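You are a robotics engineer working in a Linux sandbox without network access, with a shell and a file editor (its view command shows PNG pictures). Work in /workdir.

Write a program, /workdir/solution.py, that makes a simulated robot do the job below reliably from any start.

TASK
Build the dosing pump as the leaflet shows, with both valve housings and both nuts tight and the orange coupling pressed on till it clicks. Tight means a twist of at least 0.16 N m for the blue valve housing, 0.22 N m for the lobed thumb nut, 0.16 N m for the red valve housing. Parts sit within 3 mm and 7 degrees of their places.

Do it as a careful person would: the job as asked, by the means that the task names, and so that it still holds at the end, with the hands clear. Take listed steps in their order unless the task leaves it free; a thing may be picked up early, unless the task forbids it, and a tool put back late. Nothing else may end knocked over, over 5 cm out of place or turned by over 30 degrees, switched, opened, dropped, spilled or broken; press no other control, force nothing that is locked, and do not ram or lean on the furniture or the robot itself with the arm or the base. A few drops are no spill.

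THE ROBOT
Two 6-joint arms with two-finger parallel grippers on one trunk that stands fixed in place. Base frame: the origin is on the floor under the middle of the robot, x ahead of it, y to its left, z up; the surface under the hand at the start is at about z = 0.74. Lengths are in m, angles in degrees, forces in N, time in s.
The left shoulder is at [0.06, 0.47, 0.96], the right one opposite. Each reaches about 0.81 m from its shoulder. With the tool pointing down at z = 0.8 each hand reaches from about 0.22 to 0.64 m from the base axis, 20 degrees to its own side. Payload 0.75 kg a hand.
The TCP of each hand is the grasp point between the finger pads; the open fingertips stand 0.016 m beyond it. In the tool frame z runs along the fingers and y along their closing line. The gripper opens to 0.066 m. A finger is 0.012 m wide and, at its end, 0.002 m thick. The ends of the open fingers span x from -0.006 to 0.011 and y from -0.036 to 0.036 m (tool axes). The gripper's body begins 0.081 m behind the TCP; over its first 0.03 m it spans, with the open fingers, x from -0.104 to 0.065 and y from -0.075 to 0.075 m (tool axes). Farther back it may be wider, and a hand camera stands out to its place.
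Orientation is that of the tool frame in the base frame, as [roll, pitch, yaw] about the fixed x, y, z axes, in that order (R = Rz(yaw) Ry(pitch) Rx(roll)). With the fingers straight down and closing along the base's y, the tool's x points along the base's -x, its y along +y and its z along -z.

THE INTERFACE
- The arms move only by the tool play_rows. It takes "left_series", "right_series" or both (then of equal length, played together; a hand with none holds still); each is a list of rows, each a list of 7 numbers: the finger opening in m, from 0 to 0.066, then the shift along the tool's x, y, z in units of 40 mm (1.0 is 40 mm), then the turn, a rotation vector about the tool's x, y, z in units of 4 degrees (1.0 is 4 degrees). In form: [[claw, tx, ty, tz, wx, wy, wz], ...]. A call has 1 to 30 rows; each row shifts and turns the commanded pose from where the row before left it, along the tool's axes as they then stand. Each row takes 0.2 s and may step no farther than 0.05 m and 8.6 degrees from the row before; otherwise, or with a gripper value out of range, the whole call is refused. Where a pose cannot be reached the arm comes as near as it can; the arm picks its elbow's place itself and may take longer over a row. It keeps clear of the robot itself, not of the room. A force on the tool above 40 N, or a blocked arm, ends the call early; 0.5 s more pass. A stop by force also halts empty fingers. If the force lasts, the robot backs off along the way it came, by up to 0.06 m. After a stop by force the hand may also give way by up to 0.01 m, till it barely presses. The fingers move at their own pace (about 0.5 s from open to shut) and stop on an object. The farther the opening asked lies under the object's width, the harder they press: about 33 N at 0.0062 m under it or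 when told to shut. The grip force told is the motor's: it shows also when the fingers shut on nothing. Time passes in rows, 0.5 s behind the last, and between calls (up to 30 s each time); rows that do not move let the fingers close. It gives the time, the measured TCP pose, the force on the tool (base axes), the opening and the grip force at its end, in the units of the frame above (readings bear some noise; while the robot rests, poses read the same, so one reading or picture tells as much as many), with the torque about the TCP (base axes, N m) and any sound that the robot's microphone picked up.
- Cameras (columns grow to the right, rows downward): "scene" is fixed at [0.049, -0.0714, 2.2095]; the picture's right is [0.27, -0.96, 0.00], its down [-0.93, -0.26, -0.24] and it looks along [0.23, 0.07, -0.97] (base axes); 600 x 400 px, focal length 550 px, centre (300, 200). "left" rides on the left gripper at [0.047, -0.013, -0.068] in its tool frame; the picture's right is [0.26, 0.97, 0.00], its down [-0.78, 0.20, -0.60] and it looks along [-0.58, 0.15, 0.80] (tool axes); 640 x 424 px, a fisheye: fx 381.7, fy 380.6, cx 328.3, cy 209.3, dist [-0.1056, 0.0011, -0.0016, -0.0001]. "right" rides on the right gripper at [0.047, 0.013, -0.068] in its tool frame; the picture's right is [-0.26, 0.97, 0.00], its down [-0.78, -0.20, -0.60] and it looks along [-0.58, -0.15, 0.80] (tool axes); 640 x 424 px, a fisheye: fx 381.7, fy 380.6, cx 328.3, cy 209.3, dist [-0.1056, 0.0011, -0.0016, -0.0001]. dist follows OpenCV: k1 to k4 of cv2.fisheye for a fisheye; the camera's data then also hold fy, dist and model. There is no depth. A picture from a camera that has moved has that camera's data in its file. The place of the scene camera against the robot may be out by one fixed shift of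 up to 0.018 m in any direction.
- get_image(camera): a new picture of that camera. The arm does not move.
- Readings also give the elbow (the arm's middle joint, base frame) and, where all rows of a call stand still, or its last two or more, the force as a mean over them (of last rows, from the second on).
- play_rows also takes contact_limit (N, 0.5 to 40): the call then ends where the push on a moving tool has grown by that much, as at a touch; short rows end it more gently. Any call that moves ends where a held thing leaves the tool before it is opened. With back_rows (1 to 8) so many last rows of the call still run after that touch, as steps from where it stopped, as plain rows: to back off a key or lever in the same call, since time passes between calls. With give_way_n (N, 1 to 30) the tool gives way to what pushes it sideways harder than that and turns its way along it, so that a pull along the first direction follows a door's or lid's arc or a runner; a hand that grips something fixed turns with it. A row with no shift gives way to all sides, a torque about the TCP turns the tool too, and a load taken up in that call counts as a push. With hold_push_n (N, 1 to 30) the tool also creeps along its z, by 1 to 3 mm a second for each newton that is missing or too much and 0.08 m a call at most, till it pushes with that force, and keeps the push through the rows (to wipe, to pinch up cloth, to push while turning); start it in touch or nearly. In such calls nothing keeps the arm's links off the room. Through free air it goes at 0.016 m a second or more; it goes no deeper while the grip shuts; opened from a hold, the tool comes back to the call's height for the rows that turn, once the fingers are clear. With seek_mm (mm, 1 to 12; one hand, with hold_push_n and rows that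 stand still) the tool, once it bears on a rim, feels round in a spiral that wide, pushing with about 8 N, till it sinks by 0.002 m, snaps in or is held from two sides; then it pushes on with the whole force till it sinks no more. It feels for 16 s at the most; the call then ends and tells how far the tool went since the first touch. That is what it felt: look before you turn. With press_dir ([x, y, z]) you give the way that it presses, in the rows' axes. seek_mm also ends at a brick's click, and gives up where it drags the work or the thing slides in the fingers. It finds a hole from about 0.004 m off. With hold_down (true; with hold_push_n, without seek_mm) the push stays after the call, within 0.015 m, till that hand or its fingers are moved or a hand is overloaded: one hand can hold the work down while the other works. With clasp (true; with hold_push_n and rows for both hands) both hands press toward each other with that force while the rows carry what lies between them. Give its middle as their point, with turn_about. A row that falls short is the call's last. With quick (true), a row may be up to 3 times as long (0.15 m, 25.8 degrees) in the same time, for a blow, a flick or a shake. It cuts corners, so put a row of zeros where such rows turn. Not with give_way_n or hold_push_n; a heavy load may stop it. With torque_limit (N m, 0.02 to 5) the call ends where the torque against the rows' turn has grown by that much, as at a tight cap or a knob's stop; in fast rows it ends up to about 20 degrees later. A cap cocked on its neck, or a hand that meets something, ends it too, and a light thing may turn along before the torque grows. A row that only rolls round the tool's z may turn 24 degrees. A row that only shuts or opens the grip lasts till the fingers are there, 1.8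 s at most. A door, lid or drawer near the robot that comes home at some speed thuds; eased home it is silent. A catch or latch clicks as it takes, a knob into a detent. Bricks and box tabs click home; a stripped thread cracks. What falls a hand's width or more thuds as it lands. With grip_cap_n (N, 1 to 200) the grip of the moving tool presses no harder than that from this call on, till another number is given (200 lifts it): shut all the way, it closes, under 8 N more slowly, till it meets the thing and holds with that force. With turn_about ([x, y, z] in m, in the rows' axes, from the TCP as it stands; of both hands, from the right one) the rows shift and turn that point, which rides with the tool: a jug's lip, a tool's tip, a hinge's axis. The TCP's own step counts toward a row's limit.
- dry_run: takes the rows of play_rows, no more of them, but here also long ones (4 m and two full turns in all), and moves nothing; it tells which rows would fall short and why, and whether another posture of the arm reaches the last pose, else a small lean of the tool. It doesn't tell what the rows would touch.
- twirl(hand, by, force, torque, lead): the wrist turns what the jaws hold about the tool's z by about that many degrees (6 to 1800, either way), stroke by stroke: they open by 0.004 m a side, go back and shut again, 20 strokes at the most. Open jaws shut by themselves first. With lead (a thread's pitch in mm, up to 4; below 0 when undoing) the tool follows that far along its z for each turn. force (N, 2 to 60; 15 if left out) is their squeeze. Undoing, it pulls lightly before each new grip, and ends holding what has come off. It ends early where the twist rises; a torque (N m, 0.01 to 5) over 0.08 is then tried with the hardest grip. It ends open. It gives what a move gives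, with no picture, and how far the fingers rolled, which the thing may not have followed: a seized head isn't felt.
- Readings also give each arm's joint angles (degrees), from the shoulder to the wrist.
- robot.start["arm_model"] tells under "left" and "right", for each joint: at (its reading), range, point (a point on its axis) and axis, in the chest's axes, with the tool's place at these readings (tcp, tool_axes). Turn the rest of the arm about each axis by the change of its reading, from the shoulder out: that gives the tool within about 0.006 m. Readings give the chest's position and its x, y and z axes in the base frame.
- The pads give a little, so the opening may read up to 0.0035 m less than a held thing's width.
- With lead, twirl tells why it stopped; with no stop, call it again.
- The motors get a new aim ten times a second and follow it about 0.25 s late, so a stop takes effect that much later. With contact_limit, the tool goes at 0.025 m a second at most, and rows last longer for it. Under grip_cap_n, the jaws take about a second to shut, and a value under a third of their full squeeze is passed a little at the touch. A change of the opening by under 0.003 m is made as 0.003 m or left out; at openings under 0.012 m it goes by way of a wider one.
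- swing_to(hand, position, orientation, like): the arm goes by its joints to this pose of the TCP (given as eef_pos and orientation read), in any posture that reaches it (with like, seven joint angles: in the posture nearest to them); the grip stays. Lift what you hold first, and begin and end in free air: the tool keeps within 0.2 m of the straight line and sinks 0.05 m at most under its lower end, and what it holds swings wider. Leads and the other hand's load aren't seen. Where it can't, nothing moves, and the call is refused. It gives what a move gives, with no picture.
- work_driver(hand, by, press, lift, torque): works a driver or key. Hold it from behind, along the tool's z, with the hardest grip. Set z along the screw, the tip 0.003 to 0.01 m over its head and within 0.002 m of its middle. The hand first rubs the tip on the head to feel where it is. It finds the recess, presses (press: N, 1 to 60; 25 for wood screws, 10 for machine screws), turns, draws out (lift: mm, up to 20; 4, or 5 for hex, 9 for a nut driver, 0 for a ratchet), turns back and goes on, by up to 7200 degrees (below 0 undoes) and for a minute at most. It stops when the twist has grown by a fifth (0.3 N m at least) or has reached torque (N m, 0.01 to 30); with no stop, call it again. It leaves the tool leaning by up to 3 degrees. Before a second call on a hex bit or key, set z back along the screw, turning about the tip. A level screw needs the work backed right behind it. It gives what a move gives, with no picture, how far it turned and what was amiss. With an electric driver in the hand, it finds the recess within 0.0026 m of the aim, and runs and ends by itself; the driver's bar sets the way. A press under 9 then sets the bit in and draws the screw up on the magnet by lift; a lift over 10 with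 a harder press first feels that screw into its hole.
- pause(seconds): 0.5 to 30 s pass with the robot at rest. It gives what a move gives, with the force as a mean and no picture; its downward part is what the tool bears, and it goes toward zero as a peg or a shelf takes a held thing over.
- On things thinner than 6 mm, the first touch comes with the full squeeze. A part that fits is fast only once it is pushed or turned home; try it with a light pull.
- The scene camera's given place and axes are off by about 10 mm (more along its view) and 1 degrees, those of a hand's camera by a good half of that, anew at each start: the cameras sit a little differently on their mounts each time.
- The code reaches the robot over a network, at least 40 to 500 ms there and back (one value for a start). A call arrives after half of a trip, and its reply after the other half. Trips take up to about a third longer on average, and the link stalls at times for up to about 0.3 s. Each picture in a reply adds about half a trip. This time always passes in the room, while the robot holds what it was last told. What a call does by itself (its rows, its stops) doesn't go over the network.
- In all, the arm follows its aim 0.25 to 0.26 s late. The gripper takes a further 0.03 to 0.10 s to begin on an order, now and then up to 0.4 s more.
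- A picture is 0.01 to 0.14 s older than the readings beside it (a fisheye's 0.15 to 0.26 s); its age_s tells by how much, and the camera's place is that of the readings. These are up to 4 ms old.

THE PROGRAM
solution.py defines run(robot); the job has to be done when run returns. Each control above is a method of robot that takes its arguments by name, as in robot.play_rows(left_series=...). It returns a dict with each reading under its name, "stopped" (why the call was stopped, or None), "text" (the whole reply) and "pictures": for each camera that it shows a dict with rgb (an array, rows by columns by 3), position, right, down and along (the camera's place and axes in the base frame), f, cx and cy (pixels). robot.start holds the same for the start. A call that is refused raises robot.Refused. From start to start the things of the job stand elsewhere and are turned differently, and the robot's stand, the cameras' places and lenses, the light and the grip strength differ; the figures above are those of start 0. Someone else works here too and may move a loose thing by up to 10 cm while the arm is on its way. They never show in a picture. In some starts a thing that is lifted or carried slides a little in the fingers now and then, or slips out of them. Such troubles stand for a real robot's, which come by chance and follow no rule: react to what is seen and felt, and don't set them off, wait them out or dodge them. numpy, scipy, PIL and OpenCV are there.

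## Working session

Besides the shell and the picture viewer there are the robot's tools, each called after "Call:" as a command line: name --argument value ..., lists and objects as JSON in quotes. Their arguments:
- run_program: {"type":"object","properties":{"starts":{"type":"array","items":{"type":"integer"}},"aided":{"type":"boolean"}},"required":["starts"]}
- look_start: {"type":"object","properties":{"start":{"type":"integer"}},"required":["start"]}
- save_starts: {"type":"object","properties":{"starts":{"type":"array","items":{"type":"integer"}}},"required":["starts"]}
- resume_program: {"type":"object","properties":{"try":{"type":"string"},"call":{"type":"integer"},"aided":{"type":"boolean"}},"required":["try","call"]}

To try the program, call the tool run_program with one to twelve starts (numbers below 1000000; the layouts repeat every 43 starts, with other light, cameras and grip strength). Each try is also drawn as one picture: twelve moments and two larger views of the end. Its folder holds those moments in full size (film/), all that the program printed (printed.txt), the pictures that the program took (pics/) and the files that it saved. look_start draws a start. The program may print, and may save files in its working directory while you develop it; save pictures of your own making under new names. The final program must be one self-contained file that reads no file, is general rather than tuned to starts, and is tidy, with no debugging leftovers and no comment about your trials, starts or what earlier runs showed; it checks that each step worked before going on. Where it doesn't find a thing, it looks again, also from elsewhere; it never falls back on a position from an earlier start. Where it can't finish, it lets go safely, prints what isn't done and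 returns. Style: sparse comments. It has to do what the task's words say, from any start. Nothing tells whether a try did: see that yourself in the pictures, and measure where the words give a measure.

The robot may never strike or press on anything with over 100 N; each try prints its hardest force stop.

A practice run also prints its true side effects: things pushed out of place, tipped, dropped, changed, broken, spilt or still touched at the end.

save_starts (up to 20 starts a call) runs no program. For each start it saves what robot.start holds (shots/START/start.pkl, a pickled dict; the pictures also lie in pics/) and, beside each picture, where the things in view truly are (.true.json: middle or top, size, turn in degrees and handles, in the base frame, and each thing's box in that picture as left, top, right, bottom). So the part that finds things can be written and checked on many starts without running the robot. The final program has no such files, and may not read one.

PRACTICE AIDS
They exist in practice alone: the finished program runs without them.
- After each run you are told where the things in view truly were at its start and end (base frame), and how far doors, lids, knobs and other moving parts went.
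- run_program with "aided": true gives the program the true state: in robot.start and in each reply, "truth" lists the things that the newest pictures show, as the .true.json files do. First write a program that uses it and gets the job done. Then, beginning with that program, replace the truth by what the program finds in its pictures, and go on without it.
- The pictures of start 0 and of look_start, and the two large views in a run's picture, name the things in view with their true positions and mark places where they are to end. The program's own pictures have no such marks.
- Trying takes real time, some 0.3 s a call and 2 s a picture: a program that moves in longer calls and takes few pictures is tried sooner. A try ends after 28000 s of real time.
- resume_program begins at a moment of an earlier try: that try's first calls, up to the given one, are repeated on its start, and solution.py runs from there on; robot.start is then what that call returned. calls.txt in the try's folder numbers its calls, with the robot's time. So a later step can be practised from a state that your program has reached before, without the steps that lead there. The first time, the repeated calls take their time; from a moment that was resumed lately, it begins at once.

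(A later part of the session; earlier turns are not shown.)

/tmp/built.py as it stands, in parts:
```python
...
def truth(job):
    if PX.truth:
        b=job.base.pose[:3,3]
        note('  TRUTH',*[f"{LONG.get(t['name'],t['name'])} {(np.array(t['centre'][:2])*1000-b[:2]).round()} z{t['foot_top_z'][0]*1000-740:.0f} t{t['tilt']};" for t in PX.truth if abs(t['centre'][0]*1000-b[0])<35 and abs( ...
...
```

```bash
cd /workdir; cat src/a_geometry.py src/c_vision.py
```

```text
"""Builds the dosing pump. Lengths are in mm and angles in radians, except in the robot's calls."""
import time
from contextlib import suppress
from copy import copy
from functools import cached_property
from itertools import islice, product, takewhile

import cv2
import numpy as np
from scipy import ndimage
from scipy.optimize import linear_sum_assignment
from scipy.spatial.transform import Rotation

TABLE = 740.0
DEG = np.pi / 180
UP = np.array([0.0, 0.0, 1.0])


class Trouble(Exception):
    """A step that did not work out."""


# ---------------------------------------------------------------- geometry

def frame(p=(0, 0, 0), R=np.eye(3)):
    T = np.eye(4)
    T[:3, :3], T[:3, 3] = R, p
    return T


def inv(T):
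    return frame(-T[:3, :3].T @ T[:3, 3], T[:3, :3].T)


def apply(T, P):
    return np.asarray(P) @ T[:3, :3].T + T[:3, 3]


def rot_z(a):
    c, s = np.cos(a), np.sin(a)
    return np.array([[c, -s, 0], [s, c, 0], [0, 0, 1]])


def rot_y(a):
    c, s = np.cos(a), np.sin(a)
    return np.array([[c, 0, s], [0, 1, 0], [-s, 0, c]])


def rot(v):
    return cv2.Rodrigues(np.array(v, float))[0]


def rotvec(R):
    return Rotation.from_matrix(R).as_rotvec()


def nudged(T, x):
    """T shifted by x[:3] and turned by x[3:] about its own origin, both in the outer axes."""
    return frame(T[:3, 3] + x[:3], rot(x[3:]) @ T[:3, :3])


def shifted(T, d):
    return frame(T[:3, 3] + d, T[:3, :3])


def swung(T, centre, angle):
    """T turned about the upright through centre."""
    return frame(centre, rot_z(angle)) @ frame(-centre) @ T


def gap(A, B):
    """The nudge that takes A to B."""
    return np.r_[B[:3, 3] - A[:3, 3], rotvec(B[:3, :3] @ A[:3, :3].T)]


def front(items):
    return items[0]


def length(v):
    return np.linalg.norm(v, axis=-1)


def unit(v):
    return v / (length(v)[..., None] + 1e-12)


def cross(a, b):
    return a[..., [1, 2, 0]] * b[..., [2, 0, 1]] - a[..., [2, 0, 1]] * b[..., [1, 2, 0]]


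def wrap(a):
    return (a + np.pi) % (2 * np.pi) - np.pi


def lean(T):
    return np.arccos(np.clip(T[2, 2], -1, 1))


def heading(v):
    return np.arctan2(v[1], v[0])


def pointing(azimuth, tilt):
    """Tool axes: fingers down, tilted toward the azimuth, closing level, the camera behind."""
    return rot_z(azimuth) @ rot_y(np.pi - tilt)


def spread(shift, turn):
    return np.r_[np.ones(3) * shift, np.ones(3) * turn * DEG]


# ---------------------------------------------------------------- pictures

def against_mat(rgb):
    """Log redness, blueness and brightness, each relative to the green mat near by."""
    log = np.log(cv2.GaussianBlur(rgb.astype(np.float32), (0, 0), 0.8) + 8)
    full = np.dstack([log[..., 0] - log[..., 1], log[..., 2] - log[..., 1], log[..., 1]])
    small = full[::4, ::4]
    u, v, w = small.transpose(2, 0, 1)
    green = (u < -0.1) & (u > -0.6) & (v < 0.12) & (v > -0.4) & (w > 3.9) & (u + v < -0.2)
    if green.sum() < 50:
        return full - np.float32([-0.3, -0.07, 5.1])
    usual = np.median(small[green], 0)
    mat = cv2.erode(np.float32(green & (length(small[..., :2] - usual[:2]) < 0.07)), np.ones((3, 3)))[..., None]
    both = np.dstack([small * mat, mat])
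    near, far = cv2.GaussianBlur(both, (0, 0), 5), cv2.GaussianBlur(both, (0, 0), 18)
    wide = (far[..., :3] + 1e-3 * usual) / (far[..., 3:] + 1e-3)
    local = (near[..., :3] + 0.02 * wide) / (near[..., 3:] + 0.02)
    return full - cv2.resize(np.float32(local), rgb.shape[1::-1])


def colours(rgb):
    u, v, w = against_mat(rgb).transpose(2, 0, 1)
    warm, dark = (u > 0.15) & (v < -0.2), (w < -0.85) & (abs(u - 0.2) < 0.3) & (abs(v - 0.15) < 0.3)
    return {'mat': (np.hypot(u, v) < 0.075) & (w > -0.85),
            'red': (u > 0.7) & (v > -0.3),
            'orange': warm & (u > 0.65) & (v < -0.3),
            'yellow': warm & (u <= 0.65),
            'blue': (v > 0.36) & (u < 0.08),
            'teal': (u < -0.2) & (abs(v) < 0.2),
            'dark': dark,
            'pale': (u > 0.065) & (u < 0.5) & (v > -0.15) & (v < 0.33) & ~dark}


class View:
    """A hand camera's picture with the readings that go with it."""

    def __init__(self, arm, picture):
        self.arm, self.joints, self.opening = arm, arm.joints, arm.opening
        self.read = camera_frame(picture) @ inv(arm.mount)
        self.f = np.array([picture['f'], picture['fy']])
        self.centre = np.array([picture['cx'], picture['cy']])
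        self.dist = np.r_[np.asarray(picture['dist'])[::-1], 1]
        self.rgb = picture['rgb']
        self.size = np.array(self.rgb.shape[1::-1])
        soft = cv2.GaussianBlur(self.rgb.astype(np.float32), (0, 0), 0.6)
        self.image = soft @ np.float32([[1 / 3, 1.8, 0], [1 / 3, -1.8, -1.8], [1 / 3, 0, 1.8]])
        self.colour = colours(self.rgb)
        self.settle()

    def locate(self):
        self.tool = self.arm.true_pose(self.read, self.joints)
        self.pose = self.tool @ self.arm.camera()
        self.eye = self.pose[:3, 3]

    def moved(self, tool):
        """The view as it would be from another pose of the tool, to tell what would show."""
        other = copy(self)
        other.pose = tool @ self.arm.camera()
        other.eye = other.pose[:3, 3]
        return other

    def settle(self):
        """Takes over the arm's present calibration."""
        self.locate()
        hidden = np.zeros(self.rgb.shape[:2], np.uint8)
        for side in (1, -1):
            for piece in FINGER:
                self.paint(hidden, apply(self.tool, on_finger(piece, side, self.opening)), bent=True)
        grow = 7 if self.arm.calibrated else 41
        self.hidden = cv2.dilate(hidden, np.ones((grow, grow), np.uint8)) > 0
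        self.hidden |= ~self.within(np.mgrid[:self.size[0], :self.size[1]].T, 2)

    def cover(self, bodies):
        for body in bodies:
            for prism in body.shape.prisms:
                P = apply(body.pose, prism.corners)
                if self.within(self.project(P)).any():
                    self.paint(self.hidden.view(np.uint8), P, bent=len(P) == 8)

    def project(self, P):
        Q = (P - self.eye) @ self.pose[:3, :3]
        r = length(Q[..., :2]) + 1e-9
        angle = np.minimum(np.arctan2(r, Q[..., 2]), 1.45)
        return Q[..., :2] * (angle * np.polyval(self.dist, angle ** 2) / r)[..., None] * self.f + self.centre

    def ground(self, uv, z):
        m = (np.asarray(uv, float) - self.centre) / self.f
        angle = bent = length(m) + 1e-9
        for _ in range(8):
            angle = bent / np.polyval(self.dist, angle ** 2)
        ray = np.concatenate([m * (np.sin(angle) / bent)[..., None], np.cos(angle)[..., None]], -1)
        ray = ray @ self.pose[:3, :3].T
        return self.eye + ray * ((z - self.eye[2]) / np.minimum(ray[..., 2], -0.05))[..., None]

    def paint(self, mask, P, origin=(0, 0), bent=False):
        if bent:
            P = (P[:, None, None] + (P[:, None] - P[:, None, None]) * np.linspace(0, 0.5, 3)[:, None]).reshape(-1, 3)
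        cv2.fillConvexPoly(mask, cv2.convexHull(np.int32((self.project(P) - origin) * 8)), 1, shift=3)

    def pick(self, mask, uv):
        i = np.clip(np.round(uv).astype(int), 0, self.size - 1)
        return mask[i[..., 1], i[..., 0]]

    def within(self, uv, border=5):
        return ((uv > border) & (uv < self.size - border)).all(-1) & (length((uv - self.centre) / self.f) < 0.88)

    def scale(self, p):
        """Millimetres per pixel at a point."""
        return length(p - self.eye) / self.f[0]

    def shows(self, P, others=()):
        uv = self.project(P)
        seen = self.within(uv) & ~self.pick(self.hidden, uv)
        for body in others:
            to = body.middle - self.eye
            near = length(cross(unit(P - self.eye), to)) < np.hypot(body.shape.radius, body.shape.height / 2) + 2
            near &= seen
            if near.any():
                back = inv(body.pose)
                eye, Q = apply(back, self.eye), apply(back, P[near])
                seen[near] = ~body.shape.hides(eye, Q + 2.5 * unit(eye - Q), 0.7)
        return seen

    @cached_property
    def to_edges(self):
        """For each of eight directions, how far each pixel is from an edge that runs across it."""
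        soft = cv2.GaussianBlur(self.image, (0, 0), 0.7)
        dx, dy = (cv2.Sobel(soft, -1, *order, scale=0.25) for order in ((1, 0), (0, 1)))
        ways = np.float32([(np.cos(a), np.sin(a)) for a in np.arange(8) * np.pi / 8])
        slopes = np.array([length(c * dx + s * dy) for c, s in ways])
        least, out = np.maximum(0.85 * slopes.max(0), 8), []
        for slope, way in zip(slopes, ways):
            beside = np.maximum(*(ndimage.shift(slope, sign * way[::-1], order=1) for sign in (1, -1)))
            out.append(cv2.distanceTransform(np.uint8(slope < np.maximum(least, beside)), cv2.DIST_L2, 3))
        return np.array(out)

    def across(self, P, along):
        """The normals in the picture of lines through these points."""
        return unit(self.project(P + 0.1 * along) - self.project(P))[:, ::-1] * [1, -1]

    def nearness(self, uv, normal, width):
        """How near each pixel is to an edge with that normal; neutral where the view is blocked."""
        way = np.round(np.arctan2(normal[:, 1], normal[:, 0]) * 8 / np.pi).astype(int) % 8
        u, v = np.clip(np.round(uv).astype(int), 0, self.size - 1).transpose(2, 0, 1)
        return np.where(self.hidden[v, u], 0.3, np.exp(-0.5 * (self.to_edges[way, v, u] / width) ** 2))

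    def seek_edges(self, P, along, reach):
        """For each point, the normal of its line in the picture, the nearest edge on it and its strength."""
        uv, normal = self.project(P), self.across(P, along)
        tangent = normal[:, ::-1] * [-1, 1]
        t = np.arange(-reach - 1.5, reach + 1.51, 0.5)
        profile = 0
        for aside in (-0.8, 0, 0.8):
            p = np.float32((uv + aside * tangent)[:, None] + t[:, None] * normal[:, None])
            profile = profile + cv2.remap(self.image, p[..., 0], p[..., 1], cv2.INTER_LINEAR) / 3
        slope, t = length(profile[:, 4:] - profile[:, :-4]), t[3:-3]
        peak = (slope[:, 1:-1] >= slope[:, :-2]) & (slope[:, 1:-1] > slope[:, 2:])
        worth = np.sqrt(slope[:, 1:-1]) * peak * np.exp(-0.7 * (t / reach) ** 2)
        i, j = np.arange(len(P)), worth.argmax(1)
        a, b, c = slope[i, j], slope[i, j + 1], slope[i, j + 2]
        off = t[j] + np.clip(0.25 * (a - c) / np.minimum(a - 2 * b + c, -1e-6), -0.5, 0.5)
        return normal, uv + off[:, None] * normal, b * peak[i, j]


def camera_frame(picture):
    u, _, v = np.linalg.svd(np.array([picture['right'], picture['down'], picture['along']]).T)
    return frame(np.array(picture['position']) * 1000, u @ v)


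class Sight:
    """The edges of one thing as found in one picture."""

    def __init__(self, view, pose, P, along, reach):
        self.view, self.expected = view, len(P)
        self.P, self.along, self.normal, self.found = P, along, P[:, :2], P[:, :2]
        if len(P):
            normal, found, strength = view.seek_edges(apply(pose, P), along @ pose[:3, :3].T, reach)
            good = strength > 7
            self.P, self.along, self.normal, self.found = P[good], along[good], normal[good], found[good]
        self.weight = np.ones(len(self.P))

    @classmethod
    def of(cls, view, body, reach, others=()):
        P, along = body.shape.outline(apply(inv(body.pose), view.eye), 3 * view.scale(body.middle))
        seen = view.shows(apply(body.pose, P), [b for b in others if b is not body])
        return cls(view, body.pose, P[seen], along[seen], reach)

    def miss(self, pose):
        return ((self.view.project(apply(pose, self.P)) - self.found) * self.normal).sum(1)

    def reweigh(self, pose, width):
        self.weight = 1 / (1 + (self.miss(pose) / width) ** 2) ** 2

    def support(self, pose):
        return (abs(self.miss(pose)) < 1.0).sum() / max(self.expected, 30)

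    def equations(self, pose):
        """Normal equations for a nudge of the thing."""
        P = apply(pose, self.P)
        uv = self.view.project(P + 0.05 * np.vstack([np.zeros(3), np.eye(3)])[:, None])
        slope = ((uv[1:] - uv[0]) * self.normal).sum(-1).T / 0.05
        J = np.hstack([slope, cross(P - pose[:3, 3], slope)])
        weighted = J.T * self.weight
        return weighted @ J, -weighted @ ((uv[0] - self.found) * self.normal).sum(1)


class Traced:
    """A thing's outline just as one picture shows it, free of the model's small faults."""

    def __init__(self, view, body, others):
        sight, self.height = Sight.of(view, body, 3, others), body.shape.height
        miss = sight.miss(body.pose)
        across = at_height(sight.normal, 0) @ view.pose[:3, :3].T @ body.pose[:3, :3]
        sight.P = sight.P + across
        P = sight.P - across * (1 + miss / (sight.miss(body.pose) - miss))[:, None]
        self.P, self.along = P[abs(miss) < 2.5], sight.along[abs(miss) < 2.5]

    def outline(self, eye, step):
        return self.P, self.along


def scan(view, body, others, spins, slides, width):
    """The poses, out of so many turns and a grid of slides, in which the thing's outline best meets the edges."""
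    P, along = body.shape.outline(apply(inv(body.pose), view.eye), 5 * view.scale(body.middle))
    P, along = apply(body.pose, P), along @ body.pose[:3, :3].T
    seen = np.flatnonzero(view.shows(P, others))
    if len(seen) < 10:
        return []
    P, along, flat = P[seen[::len(seen) // 250 + 1]], along[seen[::len(seen) // 250 + 1]], slides.reshape(-1, 3)
    score = np.array([view.nearness(view.project(apply(spin, P) + flat[:, None]),
                                    view.across(apply(spin, P), along @ spin[:3, :3].T), width).mean(1) for spin in spins])
    score = score.reshape(len(spins), *slides.shape[:2])
    peaks = np.flatnonzero(score == ndimage.maximum_filter(score, (3, 5, 5)))
    return [shifted(spins[i // len(flat)] @ body.pose, flat[i % len(flat)])
            for i in peaks[np.argsort(-score.flat[peaks])][:5]]


def fit(views, body, doubt, others=(), reaches=(6, 3, 2), hinge=None):
    """Moves the body onto its edges; doubt says how far it may be off along and about the hinge's axes."""
    start, A = body.pose, np.eye(6)
    if hinge is not None:
        A[:3, 3:] = cross(np.eye(3), hinge[:3, 3] - start[:3, 3]).T
        A = np.kron(np.eye(2), hinge[:3, :3].T) @ A
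    prior = A.T @ np.diag(1 / doubt ** 2) @ A
    for reach in reaches:
        sights = [Sight.of(view, body, reach, others) for view in views]
        for width in (reach, reach / 2, reach / 2.5):
            H, b = prior.copy(), prior @ gap(body.pose, start)
            for sight in sights:
                sight.reweigh(body.pose, width)
                dH, db = sight.equations(body.pose)
                trust = 1 / (1 + len(sight.P) / 60)
                H, b = H + trust * dH, b + trust * db
            body.pose = nudged(body.pose, np.linalg.solve(H, b))
    return sights


def match(view, body, others, doubt, span, turns=(0,)):
    """Seeks the thing within span of its pose; tells how well its edges agree, how many do, and its pose."""
    others, scale = [b for b in others if b is not body], view.scale(body.middle)

    def settled(pose, reaches):
        probe = Body(body.kind, pose, body.shape)
        sight = fit([view], probe, doubt, others, reaches)[0]
        moved = gap(body.pose, probe.pose)
        cost = 0.003 * length(moved[:2]) + (body.kind == 'base') * abs(moved[5]) * 22 / np.sqrt(len(sight.P) + 1)
        return sight.support(probe.pose) - cost, len(sight.P), probe.pose

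    step = max(2.5 * scale, span / 14)
    line = np.arange(-int(span / step), int(span / step) + 1) * step
    poses = scan(view, body, others, [swung(np.eye(4), body.middle, a) for a in turns],
                 np.array([[(x, y, 0) for y in line] for x in line]), max(2.0, 0.6 * step / scale))
    best = max((settled(pose, (6, 4, 2.5)) for pose in [body.pose] + poses), key=front)
    steps = 1.4 * np.array([(1, 0, 0), (-1, 0, 0), (0, 1, 0), (0, -1, 0)])
    return max([best] + [settled(shifted(best[2], step), (3, 2.5)) for step in steps], key=front)


def track(view, body, others, hinge, most):
    """A held thing's pose: as before, unless the edges that tell two poses apart show that it slid or tipped."""
    P, along, tips = body.shape.P, body.shape.along, body.kind != 'ball'

    def settled(pose, doubt):
        probe = Body(body.kind, pose, body.shape)
        return fit([view], probe, np.array(doubt), others, (5, 3, 2.5), hinge)[0].support(probe.pose), probe.pose

    def edges(pose):
        Q = apply(pose, P)
        uv, normal = view.project(Q), view.across(Q, along @ pose[:3, :3].T)
        return uv, normal, view.shows(Q, others), view.nearness(uv[None], normal, 1.5)[0]

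    def favour(pose):
        (uv, normal, seen, near), (uv1, _, seen1, near1) = edges(stay), edges(pose)
        telling = seen & seen1 & (abs(((uv1 - uv) * normal).sum(1)) > 2.5)
        return (near1 - near)[telling].sum() / (telling.sum() + 20)

    support, stay = settled(body.pose, [0.2, 0.3, 0.4, 0.003, 0.01, 0.003])
    spins = [hinge @ frame(R=rot_y(tip * DEG)) @ inv(hinge) for tip in (range(-24, 25, 2) if tips else [0])]
    poses = scan(view, body, others, spins, np.arange(4, -most, -1.0)[:, None, None] * UP, 2.5)
    found = [settled(pose, [0.4, 0.3, 2, 0.004, 0.05 if tips else 0.004, 0.004]) for pose in poses]
    return max([(0.24, support, stay)] + [(favour(pose), s, pose) for s, pose in found if s > support], key=front)
```

```bash
cd /workdir; ls -d */ ; ls runs 2>/dev/null | tail -30; cat dev/lg.sh; cat dev/ed.py; cat dev/tru.py; cat dev/mont.py
```

```text
dev/
pics/
runs/
shots/
src/
src_034/
start0/
036_start7
037_start7
038_start0
039_start10
039_start11
039_start13
039_start14
039_start15
039_start16
039_start17
039_start18
039_start19
039_start7
039_start8
039_start9
040_start13
041_start45
041_start47
041_start50
041_start51
041_start53
041_start54
041_start57
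041_start58
041_start59
041_start60
041_start61
041_start62
042_start0
042_start51
#!/bin/bash
sed -e 's/.press_dir.: \[[^]]*\]//' -e 's/the commanded pose is now the measured one/REBASED/' -e 's/the \(left\|right\) tool went since the first touch/went/' -e 's/it sank and bears again, or is held from two sides/SANK/' -e 's/stopped in row \([0-9]*\) ([a-z]* hand)/stop\1/' -e 's/play_rows //' /workdir/runs/$1/log.txt | cut -c1-${2:-260}
def sub(path,a,b,n=1):
    path='/workdir/src/'+{'a':'a_geometry','b':'b_shapes','c':'c_vision','d':'d_arm','e':'e_find','f':'f_room','g':'g_plan','h':'h_job'}[path]+'.py'
    s=open(path).read(); assert s.count(a)>=1,(path,a); assert n!=1 or s.count(a)==1,('many',a); open(path,'w').write(s.replace(a,b))
def between(path,a,b,new):
    path='/workdir/src/'+{'a':'a_geometry','b':'b_shapes','c':'c_vision','d':'d_arm','e':'e_find','f':'f_room','g':'g_plan','h':'h_job'}[path]+'.py'
    s=open(path).read(); i=s.index(a); j=s.index(b,i+1) if b else len(s); open(path,'w').write(s[:i]+new+s[j:])
import json,sys
run,lo,hi,*names=sys.argv[1:]
for l in open(f'/workdir/runs/{run}/truth.jsonl'):
    n,t,T=json.loads(l)
    if int(lo)<=n<=int(hi): print(n,*[f"{x['name'].split()[-1]} {[round(c*1000,1) for c in x['centre'][:2]]} z{x['foot_top_z'][0]*1000-740:.0f} t{x['tilt']};" for x in T if any(k in x['name'] for k in names)])
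import sys,glob
from PIL import Image, ImageDraw
def mont(files,out,cols=3,scale=1.0,rot=False):
    ims=[Image.open(f).convert('RGB') for f in files]
    if rot: ims=[i.rotate(180) for i in ims]
    ims=[i.resize((int(i.width*scale),int(i.height*scale)),Image.LANCZOS) for i in ims]
    w=max(i.width for i in ims);h=max(i.height for i in ims)
    W=Image.new('RGB',(w*cols,h*((len(ims)+cols-1)//cols)))
    for k,(m,f) in enumerate(zip(ims,files)):
        ImageDraw.Draw(m).text((3,3),f.split('/')[-1],fill=(255,255,0))
        W.paste(m,(k%cols*w,k//cols*h))
    W.save(out)
if __name__=='__main__':
    mont(sys.argv[4:],'/tmp/a.png',int(sys.argv[1]),float(sys.argv[2]),sys.argv[3]=='r')
```

```bash
cd /workdir; dev/lg.sh 041_start45 230 | awk '$1>=150 && $1<=560' | head -150
```

```text
 151   approach True 3 off [0.3 0.  1.2] tilt [ 0.1 -0.1  0.1] F [ 0.9 -1.4  2.6] t 229.8
 156   base support 0.79 n 425 [0.3 0.1 0.1] z 0.2 yaw 0.1
 156   gauge ball support 0.78 [ 0.3 -0.1  1.3] z 49.4 own 0.89
 156 MOVE ball right cost 4.1 at [518. -33. 748.] to [ 384. -152.  791.]
 162   look ball support 0.84 patch 0.56 [0.8 1.9] tilt 12 [ 41.  66.  36.   7.  69. -32.]
 169   approach 8 [0.3 0.5 1.3 0.  0.1 0.1]
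 171   shut 15.0 10.1 support 0.93 [1.4 0.1] [ 1.3 -0.2  9.8]
 174   hold 14.6 n 32 support 0.93 fav 0.24 [-0.1 -0.  -0.1] [ 0. -0. -0.] est lean 0.9 foot [521.2 -31.2 772.7]
 174   short 1.5
 177   hold 14.6 n 32 support 0.73 fav 0.24 [-0.2  0.1 -0.3] [ 0. -0. -0.] est lean 1.0 foot [ 387.5 -151.5  817.3]
 177   base support 0.73 n 339 [-0.9  1.1 -0.5] z -0.2 yaw 0.3
 183   approach True 7 off [ 0.  -0.3  4.7] tilt [-0.  -0.3  0.1] F [-0.6 -0.8  2.3] t 268.1
 190   approach False 8 off [0.4 0.7 1.8] tilt [ 0.5 -0.2 -0.2] F [-4.7 -6.6 23.4] t 273.4
 194   base support 0.79 n 647 [0.1 0.4 0.2] z -0.0 yaw 0.2
 194   gauge ball support 0.80 [-0.3 -0.6 -3.4] z 44.6 own 0.95
 194   TRUTH seat [  -3. -103.] z33 t0; ball [ -3. 101.] z47 t11; seat [ -3. 101.] z33 t0;
 194 CHECKPOINT ball t 276.7 clock 14:58:36 cpu 29
 194 MOVE cage left cost 6.0 at [243. 279. 752.] to [383.  54. 789.]
 200   look cage support 0.69 patch 0.92 [-0.5 -1.8] tilt 0 [-47.   7. 139.  -1.  35. 126.]
 206   approach 7 [ 0.   0.7 -0.6  0.4  0.  -0.1]
 208   shut 23.5 13.4 support 0.60 [ 0.6 -1.2] [ 3.8  0.5 12.4]
 210   hold 23.5 n 140 support 0.92 fav 0.24 [ 0.1  0.3 -0. ] [0.  0.2 0. ] est lean 0.5 foot [243.1 278.1 763.7]
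 210   short 0
 213   hold 23.5 n 140 support 0.90 fav 0.24 [0.  0.4 0. ] [-0. -0. -0.] est lean 1.2 foot [384.   58.  815.5]
 213   base support 0.77 n 358 [ 0.3 -1.3 -0.2] z -0.2 yaw 0.1
 218   approach True 6 off [-1.4 -0.2 17.8] tilt [ 0.   0.1 -0.1] F [-2.1  1.1  2. ] t 306.3
 222   approach True 5 off [ 0.5 -0.2  5.4] tilt [-0.  -0.  -0.1] F [-0.6  0.3  1. ] t 309.4
 223   press off [ 0.4 -0.8  0.5] tilt [-0.1 -0.1 -0.3] F [-2.1  1.3 10.9] t 310.9
 224   hold 23.5 n 140 support 0.91 fav 0.24 [ 0.1  0.3 -0. ] [ 0.   0.4 -0. ] est lean 0.3 foot [384.3  52.6 790. ]
 228   base support 0.70 n 673 [ 0.3 -0.1  0.2] z 0.0 yaw 0.1
 228   gauge cage support 0.81 [-0.4  1.   2.2] z 51.5 own 0.95
 228 MOVE cage right cost 11.3 at [282. 184. 752.] to [ 384. -152.  789.]
 235   look cage support 0.33 patch 0.39 [-4.4 11.3] tilt 34 [ 68.  61.  50.  12.  38. -20.]
 235 TROUBLE the cage is no longer there
 242   found cage 1 [281. 185. 752.] score 0.80 False
 242 MOVE cage right cost 11.3 at [282. 186. 752.] to [ 384. -152.  789.]
 248   look cage support 0.60 patch 0.88 [0.5 3.3] tilt 33 [ 68.  62.  49.  13.  39. -23.]
 253   approach 6 [ 1.1  0.4  0.1 -0.5  0.2  0.1]
 255   shut 23.5 13.9 support 0.58 [1.4 1.3] [ 2.4 -0.5 13.1]
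 258   hold 23.5 n 105 support 0.94 fav 0.24 [ 0.  -0.2 -0. ] [ 0.  0. -0.] est lean 0.1 foot [283.8 189.3 766.4]
 258   short 0
 261   hold 23.5 n 105 support 0.93 fav 0.24 [ 0.  -0.3 -0.1] [ 0.   0.1 -0. ] est lean 1.4 foot [ 382.7 -151.5  823.3]
 261   base support 0.86 n 969 [-1.6  0.9  1. ] z 1.0 yaw 0.2
 267   approach True 7 off [-0.5 -0.4 17.7] tilt [-0.3  0.1  0.3] F [-4.5 -2.3  1.3] t 373.5
 272   approach True 6 off [0.1 0.5 4.5] tilt [ 0.   0.1 -0.2] F [-3.3 -0.8  2. ] t 377.3
 273   press off [1.2 1.2 2.1] tilt [ 0.3 -0.1 -0.4] F [-4.6 -3.3  7. ] t 378.8
 274     >> {'hold_push_n': 4, , 'seek_mm': 3} went: [0.0, 0.0039, 0.0]
 274   seek off [1.4 5.5 2.1] tilt [ 1.  -0.2 -1.2] F [-2.9 -0.4  5.6] t 395.6
 277   hold 23.5 n 105 support 0.92 fav 0.24 [-0.  -0.2 -0. ] [-0.  0.  0.] est lean 0.7 foot [ 385.5 -147.5  807.4]
 277   base support 0.88 n 933 [ 0.2 -0.   0.5] z 1.5 yaw 0.1
 279   approach True 3 off [-1.2 -0.2 16.8] tilt [-0.2  0.6  0.2] F [-2.9 -2.2  0.7] t 400.2
 285   approach True 7 off [-0.4 -0.1  5.9] tilt [-0.1  0.   0.1] F [0.7 0.4 1.4] t 404.8
 286   press off [-0.1  1.2  1.6] tilt [0.1 0.1 0. ] F [-2.1 -2.4  7.9] t 406.3
 287   press off [-0.1  1.2  1.6] tilt [ 0.2  0.1 -0. ] F [ 1.8 -1.   7.2] t 407.7
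 288     >> {'hold_push_n': 4, , 'seek_mm': 3} went: [-0.0037, 0.0025, -0.003]
 288   seek off [-4.1  3.8 -1.4] tilt [ 0.3  0.7 -1.3] F [ 3.2 -1.4  6.2] t 424.4
 289   hold 23.5 n 105 support 0.94 fav 0.24 [ 0.1 -0.2 -0.1] [-0.   0.6  0. ] est lean 0.2 foot [ 379.9 -147.9  789.1]
 293   base support 0.85 n 999 [-0.2 -0.  -0.2] z 1.2 yaw 0.1
 293   gauge cage support 0.67 [-0.3 -0.2 -0. ] z 49.1 own 0.79
 293   TRUTH seat [  -2. -103.] z33 t0; ball [ -2. 101.] z47 t11; cage [ -2. 101.] z50 t0; seat [ -2. 101.] z33 t0; cage [  -2. -104.] z50 t0;
 293 CHECKPOINT cage t 428.2 clock 15:01:21 cpu 36
 293 MOVE blue left cost 7.0 at [408. 394. 765.] to [382.  53. 776.]
 298   look blue support 0.62 patch 0.94 [0.7 0.2] tilt 7 [-10.  12. 123.  -5.  39.  25.]
 303   approach 6 [ 0.1 -1.   1.4  0.3  0.2 -0.1]
 305   shut 40.8 22.5 support 0.72 [1.7 2.1] [-1.1  0.5 10.6]
 307   hold 40.8 n 293 support 0.98 fav 0.24 [-0.   0.5 -0. ] [-0.  -0.1 -0. ] est lean 0.5 foot [406.1 395.9 762.2]
 307   short 0
 310   hold 40.8 n 293 support 0.96 fav 0.63 [1.5 0.5 3.7] [-0.   1.8 -0. ] est lean 3.0 foot [381.   56.1 821.6]
 310   base support 0.79 n 300 [ 0.8 -2.1 -1.1] z 0.1 yaw -0.1
 314   approach True 5 off [-0.2  0.3 38.3] tilt [1.1 1.1 0. ] F [-1.   0.5  0.9] t 454.4
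 319   approach True 6 off [-0.1  0.5  5.9] tilt [ 0.3  0.4 -0.1] F [ 1.8 -2.3  1. ] t 458.5
 320   press off [0.2 1.1 0.1] tilt [0.3 0.1 0.1] F [-3.1  3.6  6.7] t 460.0
 321   hold 40.8 n 293 support 0.96 fav 0.24 [-0.2  0.6  0. ] [-0.  -0.4  0. ] est lean 0.0 foot [383.8  52.7 775.4]
 322   stroke 100 [-12.4  13.2   2.7] [-0.33 -0.31  0.07] 40.8
 327   base support 0.70 n 567 [-0.2  1.   1. ] z 1.1 yaw 0.1
 327   gauge blue support 0.76 [0.  0.1 0.3] z 34.8 own 0.97
 329   strokes left 7.2 -37.31857495419591 105.0
 330   base support 0.71 n 608 [-0.   0.6 -0.1] z 1.0 yaw -0.2
 334   approach 5 [ 0.5 -0.9  0.9  0.   0.1  0.1]
 336   stroke 105 [-11.1  11.5   6.1] [-0.24 -0.18  0.08] 40.8
 340   base support 0.55 n 611 [ 0.3  0.  -0.5] z 0.5 yaw -0.2
 340   approach 1 [-0.4 -1.2  0.2  1.   0.9  0.2]
 342   stroke 105 [-11.3  11.4   6.2] [-0.22 -0.14  0.14] 41.1
 346   base support 0.62 n 563 [-0.1  0.1  0.1] z 0.6 yaw -0.2
 352   approach 7 [ 0.7 -1.   2.3 -0.   0.   0.1]
 354   stroke 105 [-9.8  8.2  4.6] [-0.36 -0.12  0.11] 40.8
 358   base support 0.61 n 537 [-0.1  0.   0.1] z 0.7 yaw -0.1
 364   approach 6 [ 1.4 -0.9  0.3 -0.6 -0.3 -0.1]
 366   stroke 105 [-6.6  4.5 -0.4] [-0.22 -0.16  0.08] 41.1
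 370   base support 0.62 n 552 [-0.9  0.3 -0.1] z 0.6 yaw 0.5
 372   approach 3 [-0.  -0.1  0.5 -0.5 -0.3 -0.1]
 374   stroke 105 [-7.   6.9 -0.3] [-0.36 -0.27  0.08] 41.1
 378   base support 0.63 n 546 [-0.5  0.1 -0. ] z 0.6 yaw 0.5
 380   approach 3 [ 0.5  0.6  2.8 -1.  -0.9 -0.1]
 382   stroke 105 [-4.9  4.1 -4.5] [-0.34 -0.34  0.08] 40.8
 386   base support 0.62 n 558 [ 0.3 -0.3  0. ] z 0.7 yaw 0.4
 388   approach 3 [-1.   1.   0.1 -1.2 -0.7 -0.3]
 390   stroke 105 [-2.5  0.3 -0.7] [-0.3  -0.23  0.07] 41.1
 394   base support 0.64 n 533 [-0.3  0.3 -0.1] z 0.6 yaw 0.6
 396   approach 3 [-0.2  0.5 -0.3 -1.5 -1.  -0.2]
 398   stroke 105 [-5.6  5.  -0.5] [-0.27 -0.3   0.07] 40.8
 402   base support 0.61 n 554 [-0.9 -0.   0.1] z 0.7 yaw 0.9
 404   approach 3 [-0.9  0.6  0.5 -1.5 -1.3 -0.1]
 406   stroke 105 [-4.7  4.6  0.9] [0.22 0.03 0.08] 41.1
 410   base support 0.63 n 543 [0.2 0.  0. ] z 0.7 yaw 0.9
 416   approach 7 [ 0.4 -0.4  1.6 -2.2 -1.5  0.1]
 418     >> {'torque_limit': 0.25} stop7: the torque grew by the amount asked; REBASED
 418   stroke 47 [0.8 0.7 1.8] [-0.1   0.46 -0.29] 40.8
 420   tighten 49.8 [-6.1  6.2  1.6] [-0.17 -0.41  0.34] 40.8
 421   tighten 52.5 [-5.7  4.7  1.8] [-0.06 -0.58  0.35] 40.8
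 422   tighten 54.4 [-4.9  4.   3.9] [-0.08 -0.38  0.55] 40.8
 424   tight True after 1099
 427   base support 0.72 n 1031 [-0.  -0.6  0.1] z 0.8 yaw 1.2
 427   gauge blue support 0.80 [0.  0.2 0.7] z 29.7 own 0.96
 427   TRUTH seat [  -2. -103.] z33 t0; ball [ -5. 101.] z47 t11; cage [ -5. 101.] z50 t0; seat [ -5. 101.] z33 t0; cage [  -1. -103.] z50 t0; blue [ -5. 102.] z29 t0;
 427 CHECKPOINT blue t 615.1 clock 15:05:05 cpu 47
 427 RELAY red left cost 20.7 at [236.  13. 761.] to [238. 124. 740.] lean 0
 431   look red support 0.67 patch 0.69 [ 0.4 -0.2] tilt -26 [-68.  63.  37.  -2. 108.  23.]
 435   approach 5 [-0.6  0.6 -0.6  0.1 -0.  -0.1]
 437   shut 40.8 22.6 support 0.59 [ 2.3 -0.5] [ 4.8  0.5 10.8]
 440   hold 40.8 n 249 support 0.85 fav 0.24 [0.  0.4 0. ] [-0. -0.  0.] est lean 90.5 foot [237.7  48.1 786.6]
 443   hold 40.8 n 249 support 0.76 fav 0.24 [ 0.1  0.4 -0.1] [ 0.  0. -0.] est lean 0.2 foot [234.6 125.4 769.1]
 443   bare -1.00 of 0
 448   touch off [ 1.1 -0.2  1.2] tilt [-0.1 -0.1  0.1] F [-2.6  3.   2.9] t 642.2
 452 MOVE red right cost 7.7 at [239. 124. 774.] to [ 383. -152.  776.]
 458   look red support 0.60 patch 0.77 [0.8 1.1] tilt 19 [ 66.  59.  40.  19.  75. -69.]
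 462   approach 5 [ 0.9  0.9  0.3  0.3 -0.1 -0.2]
 464   shut 41.1 22.5 support 0.39 [-0.2  2.3] [-2.2 -0.5 12.6]
 467   hold 41.1 n 288 support 0.92 fav 0.24 [ 0.  -0.9 -0.1] [-0.  -0.1  0. ] est lean 0.6 foot [240.9 128.1 769. ]
 467   short 0
 469     >> {} stop5: the held thing left the tool; REBASED
 469 TROUBLE the arm was stopped on its way
 482   found red 2 [233. 334. 761.] score 0.71 False
 482 RELAY red left cost 17.7 at [232. 333. 761.] to [238. 124. 740.] lean 0
 485   look red support 0.49 patch 0.70 [1.  1.1] tilt -34 [-14.  13. 137. -33.  59. -47.]
 492   approach 8 [-0.2 -0.  -0.6 -0.1  0.2 -0.3]
 494   shut 41.1 22.5 support 0.38 [-2.7  1.5] [ 3.   0.5 11.3]
 496   hold 41.1 n 148 support 0.80 fav 0.24 [ 0.1  0.5 -0.1] [-0.1  0.2  0.1] est lean 90.3 foot [209.  307.7 782.9]
 499   hold 41.1 n 148 support 0.81 fav 0.24 [-0.   0.4 -0.3] [-0.   0.3  0.1] est lean 1.0 foot [238.9 127.6 764.8]
 499   bare 0.71 of 17
 509   touch off [-0.7  1.4  2.8] tilt [ 0.4  0.5 -0.7] F [ 5.  -7.5  7.1] t 722.5
 513 MOVE red right cost 7.8 at [237. 125. 774.] to [ 383. -152.  776.]
 519   look red support 0.26 patch 0.39 [0.3 8. ] tilt 20 [ 66.  59.  39.  20.  75. -69.]
 519 TROUBLE the red housing is no longer there
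 525   found red 1 [242. 131. 761.] score 0.53 False
 528   found red 2 [238. 133. 761.] score 0.43 False
 528 RELAY red left cost 22.4 at [259. 125. 761.] to [238. 124. 740.] lean 0
 531   look red support 0.15 patch 0.09 [-1.8  1.2] tilt 41 [-46.  41.  85. -29.  87. 164.]
 531 TROUBLE the red housing is no longer there
 535   found red 1 [244. 133. 761.] score 0.56 True
```

```bash
cd /workdir; python3 dev/tru.py 041_start45 150 300 ball | cut -c1-250; python3 dev/tru.py 041_start45 425 560 red | cut -c1-200; ls runs/041_start45 | grep o_0[12] | tr '\n' ' '
```

```text
156 ball [380.0, 52.0] z47 t11; cage [240.0, 278.0] z0 t0; ball [515.0, -33.0] z0 t0; cage [279.0, 183.0] z0 t0;
162 ball [380.0, 52.0] z47 t11; cage [240.0, 278.0] z0 t0; ball [515.0, -33.0] z0 t0; cage [279.0, 183.0] z0 t0;
171 ball [380.0, 52.0] z47 t11; cage [240.0, 278.0] z0 t0; ball [516.0, -33.0] z-1 t7; cage [279.0, 183.0] z0 t0;
174 ball [380.0, 52.0] z47 t11; cage [240.0, 278.0] z0 t0; ball [517.0, -33.0] z31 t7; cage [279.0, 183.0] z0 t0;
177 ball [380.0, 52.0] z47 t11; cage [240.0, 278.0] z0 t0; ball [384.0, -153.0] z76 t7; cage [279.0, 183.0] z0 t0;
194 ball [380.0, 52.0] z47 t11; cage [240.0, 278.0] z0 t0; ball [291.0, -292.0] z-2 t9; cage [279.0, 183.0] z0 t0;
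200 ball [380.0, 52.0] z47 t11; cage [240.0, 278.0] z0 t0; ball [291.0, -292.0] z-2 t9; cage [279.0, 183.0] z0 t0;
208 ball [380.0, 52.0] z47 t11; cage [241.0, 277.0] z0 t0; ball [291.0, -292.0] z-2 t9; cage [279.0, 183.0] z0 t0;
210 ball [380.0, 52.0] z47 t11; cage [241.0, 279.0] z23 t0; ball [291.0, -292.0] z-2 t9; cage [279.0, 183.0] z0 t0;
213 ball [380.0, 52.0] z47 t11; cage [381.0, 57.0] z75 t1; ball [291.0, -292.0] z-2 t9; cage [279.0, 183.0] z0 t0;
224 ball [381.0, 52.0] z46 t11; cage [381.0, 52.0] z50 t1; ball [291.0, -292.0] z-2 t9; cage [279.0, 183.0] z0 t0;
228 ball [380.0, 52.0] z47 t11; cage [380.0, 52.0] z50 t0; ball [291.0, -292.0] z-2 t9; cage [279.0, 183.0] z0 t0;
235 ball [380.0, 52.0] z47 t11; cage [380.0, 52.0] z50 t0; ball [291.0, -292.0] z-2 t9; cage [275.0, 184.0] z-1 t16;
242 ball [380.0, 52.0] z47 t11; cage [380.0, 52.0] z50 t0; ball [291.0, -292.0] z-2 t9; cage [279.0, 186.0] z0 t0;
248 ball [380.0, 52.0] z47 t11; cage [380.0, 52.0] z50 t0; ball [291.0, -292.0] z-2 t9; cage [279.0, 186.0] z0 t0;
255 ball [380.0, 52.0] z47 t11; cage [380.0, 52.0] z50 t0; ball [291.0, -292.0] z-2 t9; cage [280.0, 185.0] z0 t0;
258 ball [380.0, 52.0] z47 t11; cage [380.0, 52.0] z50 t0; ball [291.0, -292.0] z-2 t9; cage [280.0, 184.0] z26 t0;
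261 ball [380.0, 52.0] z47 t11; cage [380.0, 52.0] z50 t0; ball [291.0, -292.0] z-2 t9; cage [383.0, -155.0] z84 t1;
277 ball [380.0, 52.0] z47 t11; cage [380.0, 52.0] z50 t0; ball [291.0, -292.0] z-2 t9; cage [386.0, -151.0] z68 t0;
289 ball [380.0, 52.0] z47 t11; cage [380.0, 52.0] z50 t0; ball [291.0, -292.0] z-2 t9; cage [380.0, -151.0] z50 t0;
293 ball [380.0, 52.0] z47 t11; cage [380.0, 52.0] z50 t0; ball [291.0, -292.0] z-2 t9; cage [380.0, -153.0] z50 t0;
298 ball [380.0, 52.0] z47 t11; cage [380.0, 52.0] z50 t0; ball [291.0, -292.0] z-2 t9; cage [380.0, -153.0] z50 t0;
427
431
437
440
443
458
464
467
479
482
485
494
496
499
519
525
528
531
535
538
541
545
548
551
o_0110_shut.jpg o_0116_base.jpg o_0123_in.jpg o_0128_done.jpg o_0142_shut.jpg o_0147_base.jpg o_0156_done.jpg o_0171_shut.jpg o_0177_base.jpg o_0194_done.jpg o_0208_shut.jpg o_0213_base.jpg o_0224_in.jpg o_0228_done.jpg o_0235_gone.jpg o_0242_for.jpg o_0255_shut.jpg o_0261_base.jpg o_0277_base.jpg o_0289_in.jpg o_0293_done.jpg 
```

```bash
cd /workdir; python3 - <<'E'
import json
for l in open('/workdir/runs/041_start45/truth.jsonl'):
    n,t,T=json.loads(l)
    if n in (431,467,479,482,499,519,525): print(n,[(x['name'],x['centre'],x['foot_top_z'],x['tilt']) for x in T if 'housing' in x['name']])
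E
cd runs/041_start45; python3 ../../dev/mont.py 2 1.0 n o_0177_base.jpg o_0194_done.jpg o_0235_gone.jpg o_0519_gone.jpg; sed -n 185,196p calls.txt | cut -c1-250
```

```text
431 [('blue valve housing', [0.376, 0.053, 0.794], [0.769, 0.819], 0)]
467 [('blue valve housing', [0.376, 0.053, 0.794], [0.769, 0.819], 0)]
479 [('blue valve housing', [0.376, 0.053, 0.794], [0.769, 0.819], 0)]
482 [('blue valve housing', [0.376, 0.053, 0.794], [0.769, 0.819], 0)]
499 [('blue valve housing', [0.376, 0.053, 0.794], [0.769, 0.819], 0)]
519 [('blue valve housing', [0.376, 0.053, 0.794], [0.769, 0.819], 0)]
525 [('blue valve housing', [0.376, 0.053, 0.794], [0.769, 0.819], 0)]
185 269.6 s play_rows
186 270.4 s play_rows
187 271.1 s play_rows
188 271.9 s play_rows
189 272.7 s play_rows
190 273.4 s play_rows
191 274.2 s play_rows
192 275.1 s play_rows
193 276.7 s play_rows
194 277.1 s get_image
195 278.7 s dry_run
196 282.1 s play_rows
```

View /tmp/a.png

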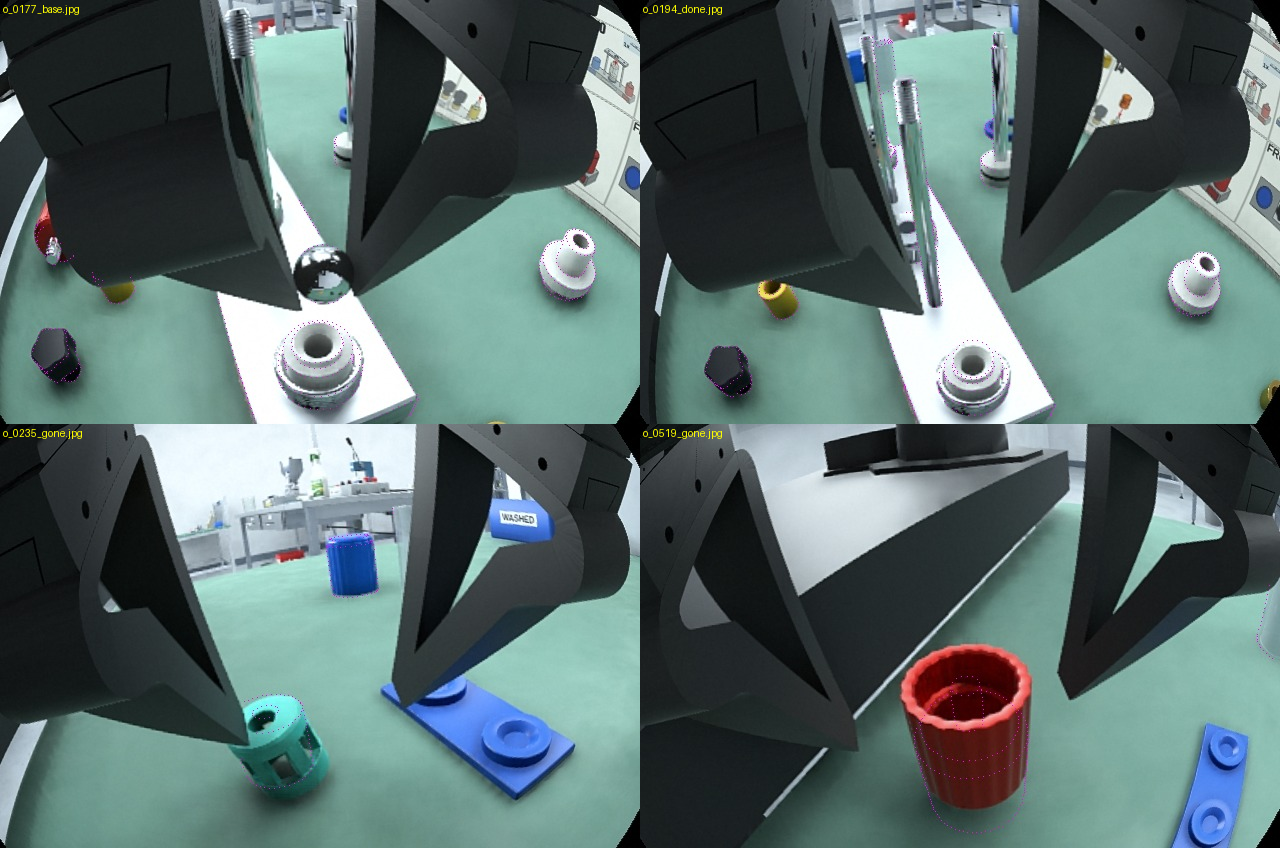

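```bash
cd /workdir; cat dev/rp.py; for r in runs/039_* runs/041_*; do n=$(basename $r); dev/lg.sh $n 200 | awk -v n=$n '/MOVE nut/{f=1} f&&/approach (True|False)|press|seek|stroke [0-9]/{s=s" | "$0; if(/stroke [0-9]/){print n, s; s="";f=0}}' | sed -e 's/tilt \[[^]]*\]//g' -e 's/ t [0-9.]*//g' -e 's/  */ /g' | cut -c1-260; done
```

```text
# replays pictures of a run
from fake import *
import json,glob,os,sol
class Run:
    def __init__(s,name):
        s.dir=f'/workdir/runs/{name}'
        pics=sorted([p for p in glob.glob(s.dir+'/pics/*.png') if not p.split('/')[-1].startswith('000')],key=lambda p:int(p.split('/')[-1].split('_')[0]))
        tr=[json.loads(l) for l in open(s.dir+'/truth.jsonl')]
        s.pic={t[0]:p for p,t in zip(pics,tr)}; s.truth={t[0]:t[2] for t in tr}
        s.cks=sorted((pickle.load(open(p,'rb')) for p in glob.glob(s.dir+'/ck_*.pkl')),key=lambda d:d['n'])
        s.log=[l.rstrip('\n') for l in open(s.dir+'/log.txt')]
    def job(s,n,cls=Job):
        d=([c for c in s.cks if c['n']<=n] or s.cks[:1])[-1]; job=cls.__new__(cls); job.__dict__.update(pickle.loads(pickle.dumps(d['job']))); job.missed=[]; job.strays=[]; job.taken=[]
        job.loose=[Body(*b[:2]) for b in d['loose']]; job.fitted=[Body(*b[:2]) for b in d['fitted']]; job.base=Body(*d['base'][:2]); job.arms=[]
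        for st in d['arms']:
            a=Arm.__new__(Arm); a.__dict__.update(st); a.held=None; job.arms.append(a)
        return job
    def view(s,job,n,opening=66):
        p=s.pic[n]; pic=json.load(open(p[:-4]+'.json')); pic['rgb']=cv2.imread(p)[...,::-1].copy(); arm=job.arms['right' in p.split('/')[-1]]
        arm.read=camera_frame(pic)@inv(arm.mount); arm.joints=arm.motor_joints(arm.read); arm.opening=opening
        return View(arm,pic)
039_start8 | 933 approach True 4 off [0.7 0.4 5. ] F [2.3 2.4 2.1] | 934 press off [0.4 2.9 1.7] F [ 2.9 2. 12.6] | 935 press off [-0.5 1.9 1.7] F [-6.7 -4.5 -0.4] | 936 >> {'hold_push_n': 4, , 'seek_mm': 3} went: [0.0011, -0.003, -0.0102] | stop3: SANK; REBAS
039_start9 | 942 approach True 5 off [ 0.1 -0.4 4.6] F [1.2 0.9 1.4] | 943 press off [1.1 0.6 0.4] F [ 2.4 2.3 16. ] | 945 stroke 195 [ 3.7 3. 12.6] [-0.12 0.28 0.01] 32.8
039_start9 | 1050 approach True 5 off [-0.2 -0. 5.1] F [1. 0. 2.4] | 1051 press off [0.2 0.9 0.4] F [-1. -1.1 7.6] | 1053 stroke 195 [-9.3 -4.9 4.2] [ 0. -0.11 0.09] 32.5
041_start47 | 768 approach True 10 off [-0.2 -0.3 4.7] F [-3.5 -2.6 -0.3] | 769 press off [-0.6 0. 3.2] F [-5.9 -4. 1.3] | 775 approach True 4 off [-0. -0.6 5.1] F [3. 1.4 1.5] | 776 press off [-0.7 0.1 -0.3] F [ 0.8 -0.1 13.7] | 778 stroke 110 [-12.2 -12.5 6.
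041_start47 | 937 approach True 9 off [0.5 0.9 4.9] F [ 4.5 3.4 -0.4] | 938 press off [ 0.6 0.9 -0.2] F [6.9 6.6 4.6] | 940 stroke 60 [-5.3 -7.6 6. ] [0.03 0.22 0.04] 32.3
041_start50 | 858 approach True 3 off [-0.2 -0.3 5.3] F [-1. -1.8 1.7] | 859 press off [ 0.6 -0.2 0.2] F [ 2.8 2.4 14.1] | 861 stroke 170 [-8.1 -8.5 6.4] [-0.08 -0.03 0.07] 32.3
041_start50 | 979 approach True 6 off [-0.1 -0.1 4.7] F [ 0.2 -0.3 1.8] | 980 press off [ 1.4 -0.5 -1.7] F [-4.1 3.3 11.7] | 982 stroke 100 [-8.8 6.8 5.3] [ 0.07 -0.14 0.17] 32.6
041_start51 | 863 approach True 6 off [0.3 0.5 5.3] F [2.7 2.7 1.3] | 864 press off [1.6 1.6 2.4] F [ 1.6 0.2 11.6] | 866 stroke 115 [ 0.2 -1.5 7.7] [-0.08 0.09 -0.01] 32.6
041_start51 | 937 approach True 5 off [-0.8 -0.4 2.4] F [-5.2 -4.9 -0.6] | 938 stroke 55 [-12.5 -17.4 5.4] [0.08 0.08 0.07] 32.6
041_start54 | 907 approach True 5 off [-0.6 0.7 3. ] F [2.9 3.7 1.7] | 908 press off [0. 0.1 0.1] F [-0.8 -2.2 4.9] | 910 stroke 109 [ -9. -13.1 6.4] [-0.22 0.05 0.06] 32.4
041_start54 | 1098 approach True 5 off [-0.2 0.4 2.8] F [-2.8 3.3 0.5] | 1099 press off [-0.7 -0.1 0.4] F [-0.2 0.3 15. ] | 1101 stroke 160 [-5.8 4.9 -0.3] [-0.07 -0.27 0.08] 32.4
041_start58 | 836 approach True 6 off [ 0.2 -0.4 2.3] F [2.3 1.8 0.7] | 837 stroke 195 [1.1 3.9 3.3] [-0.12 -0.05 0.05] 32.5
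041_start58 | 944 approach True 5 off [0.6 0.2 3.4] F [2.8 2.8 2.2] | 945 press off [0.1 2.4 0.3] F [ 1.6 -0.2 12.6] | 947 stroke 105 [-11.9 -14.3 5.3] [-0.04 -0.13 0.07] 32.5
041_start59 | 820 approach True 5 off [ 0. -0. 3.8] F [0.2 0. 1.1] | 821 press off [2.4 1.8 1.4] F [ 2.1 2.2 16.9] | 823 stroke 195 [3.6 4. 9. ] [-0.04 0.12 0.01] 32.4
041_start59 | 882 approach True 4 off [-0.2 -0.1 5.6] F [1.8 1.2 2.8] | 883 press off [0.9 0.8 1.4] F [ 1.7 0.1 12.7] | 885 stroke 195 [ -6.8 -10.3 6.5] [-0.06 -0.04 0.11] 33.5
041_start59 | 925 approach True 6 off [ 0.2 -0.5 4.7] F [-0.3 -0.1 1. ] | 926 press off [ 1.8 -0.1 -0. ] F [-1.7 -3. 15.8] | 928 stroke 195 [ -7.5 -10.5 4.7] [ 0.17 -0.13 0.07] 32.4
041_start60 | 1020 approach True 9 off [-0.9 -0.1 5.5] F [-0.1 0.3 1. ] | 1021 press off [-0.5 0.2 0.8] F [-0.6 -1.1 14. ] | 1023 stroke 130 [-15.9 12.1 5.6] [-0.06 0.07 0.05] 32.6
041_start60 | 1131 approach True 9 off [ 0.6 -0.4 5.2] F [2.2 1.1 1.9] | 1132 press off [0.3 0.3 1.4] F [-0.3 -2.2 11.9] | 1134 stroke 95 [-11.6 -15.4 4.2] [0.19 0.11 0.13] 32.3
041_start61 | 817 approach True 5 off [-0.2 -0.2 5.1] F [-0.2 0.1 1.4] | 818 press off [ 0.2 -0.1 -0.2] F [ 0.7 0.7 14.3] | 820 stroke 175 [-2.4 0.6 5.6] [0.33 0.05 0.03] 32.3
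041_start61 | 928 approach True 7 off [-0.8 0.2 2.6] F [2.6 4. 1.9] | 929 press off [-0.8 1.4 0.3] F [ 2.1 1.7 13.8] | 931 stroke 120 [-12.1 -17.9 4.7] [0.31 0.07 0.06] 32.3
041_start62 | 861 approach True 4 off [0.5 0.1 5.3] F [ 0.1 -0.1 2.2] | 862 press off [1. 0.5 0.1] F [ 2.3 1.7 14. ] | 864 stroke 195 [-0.2 -1.6 2.5] [ 0.15 -0.2 0.03] 32.4
041_start62 | 973 approach True 5 off [-0. 0.3 5.3] F [2.6 2.1 2. ] | 974 press off [ 1.6 0.4 -0.3] F [ 2.8 2.1 12.9] | 976 stroke 165 [-0.8 -2.8 7. ] [-0.04 0.04 0.03] 32.5
```

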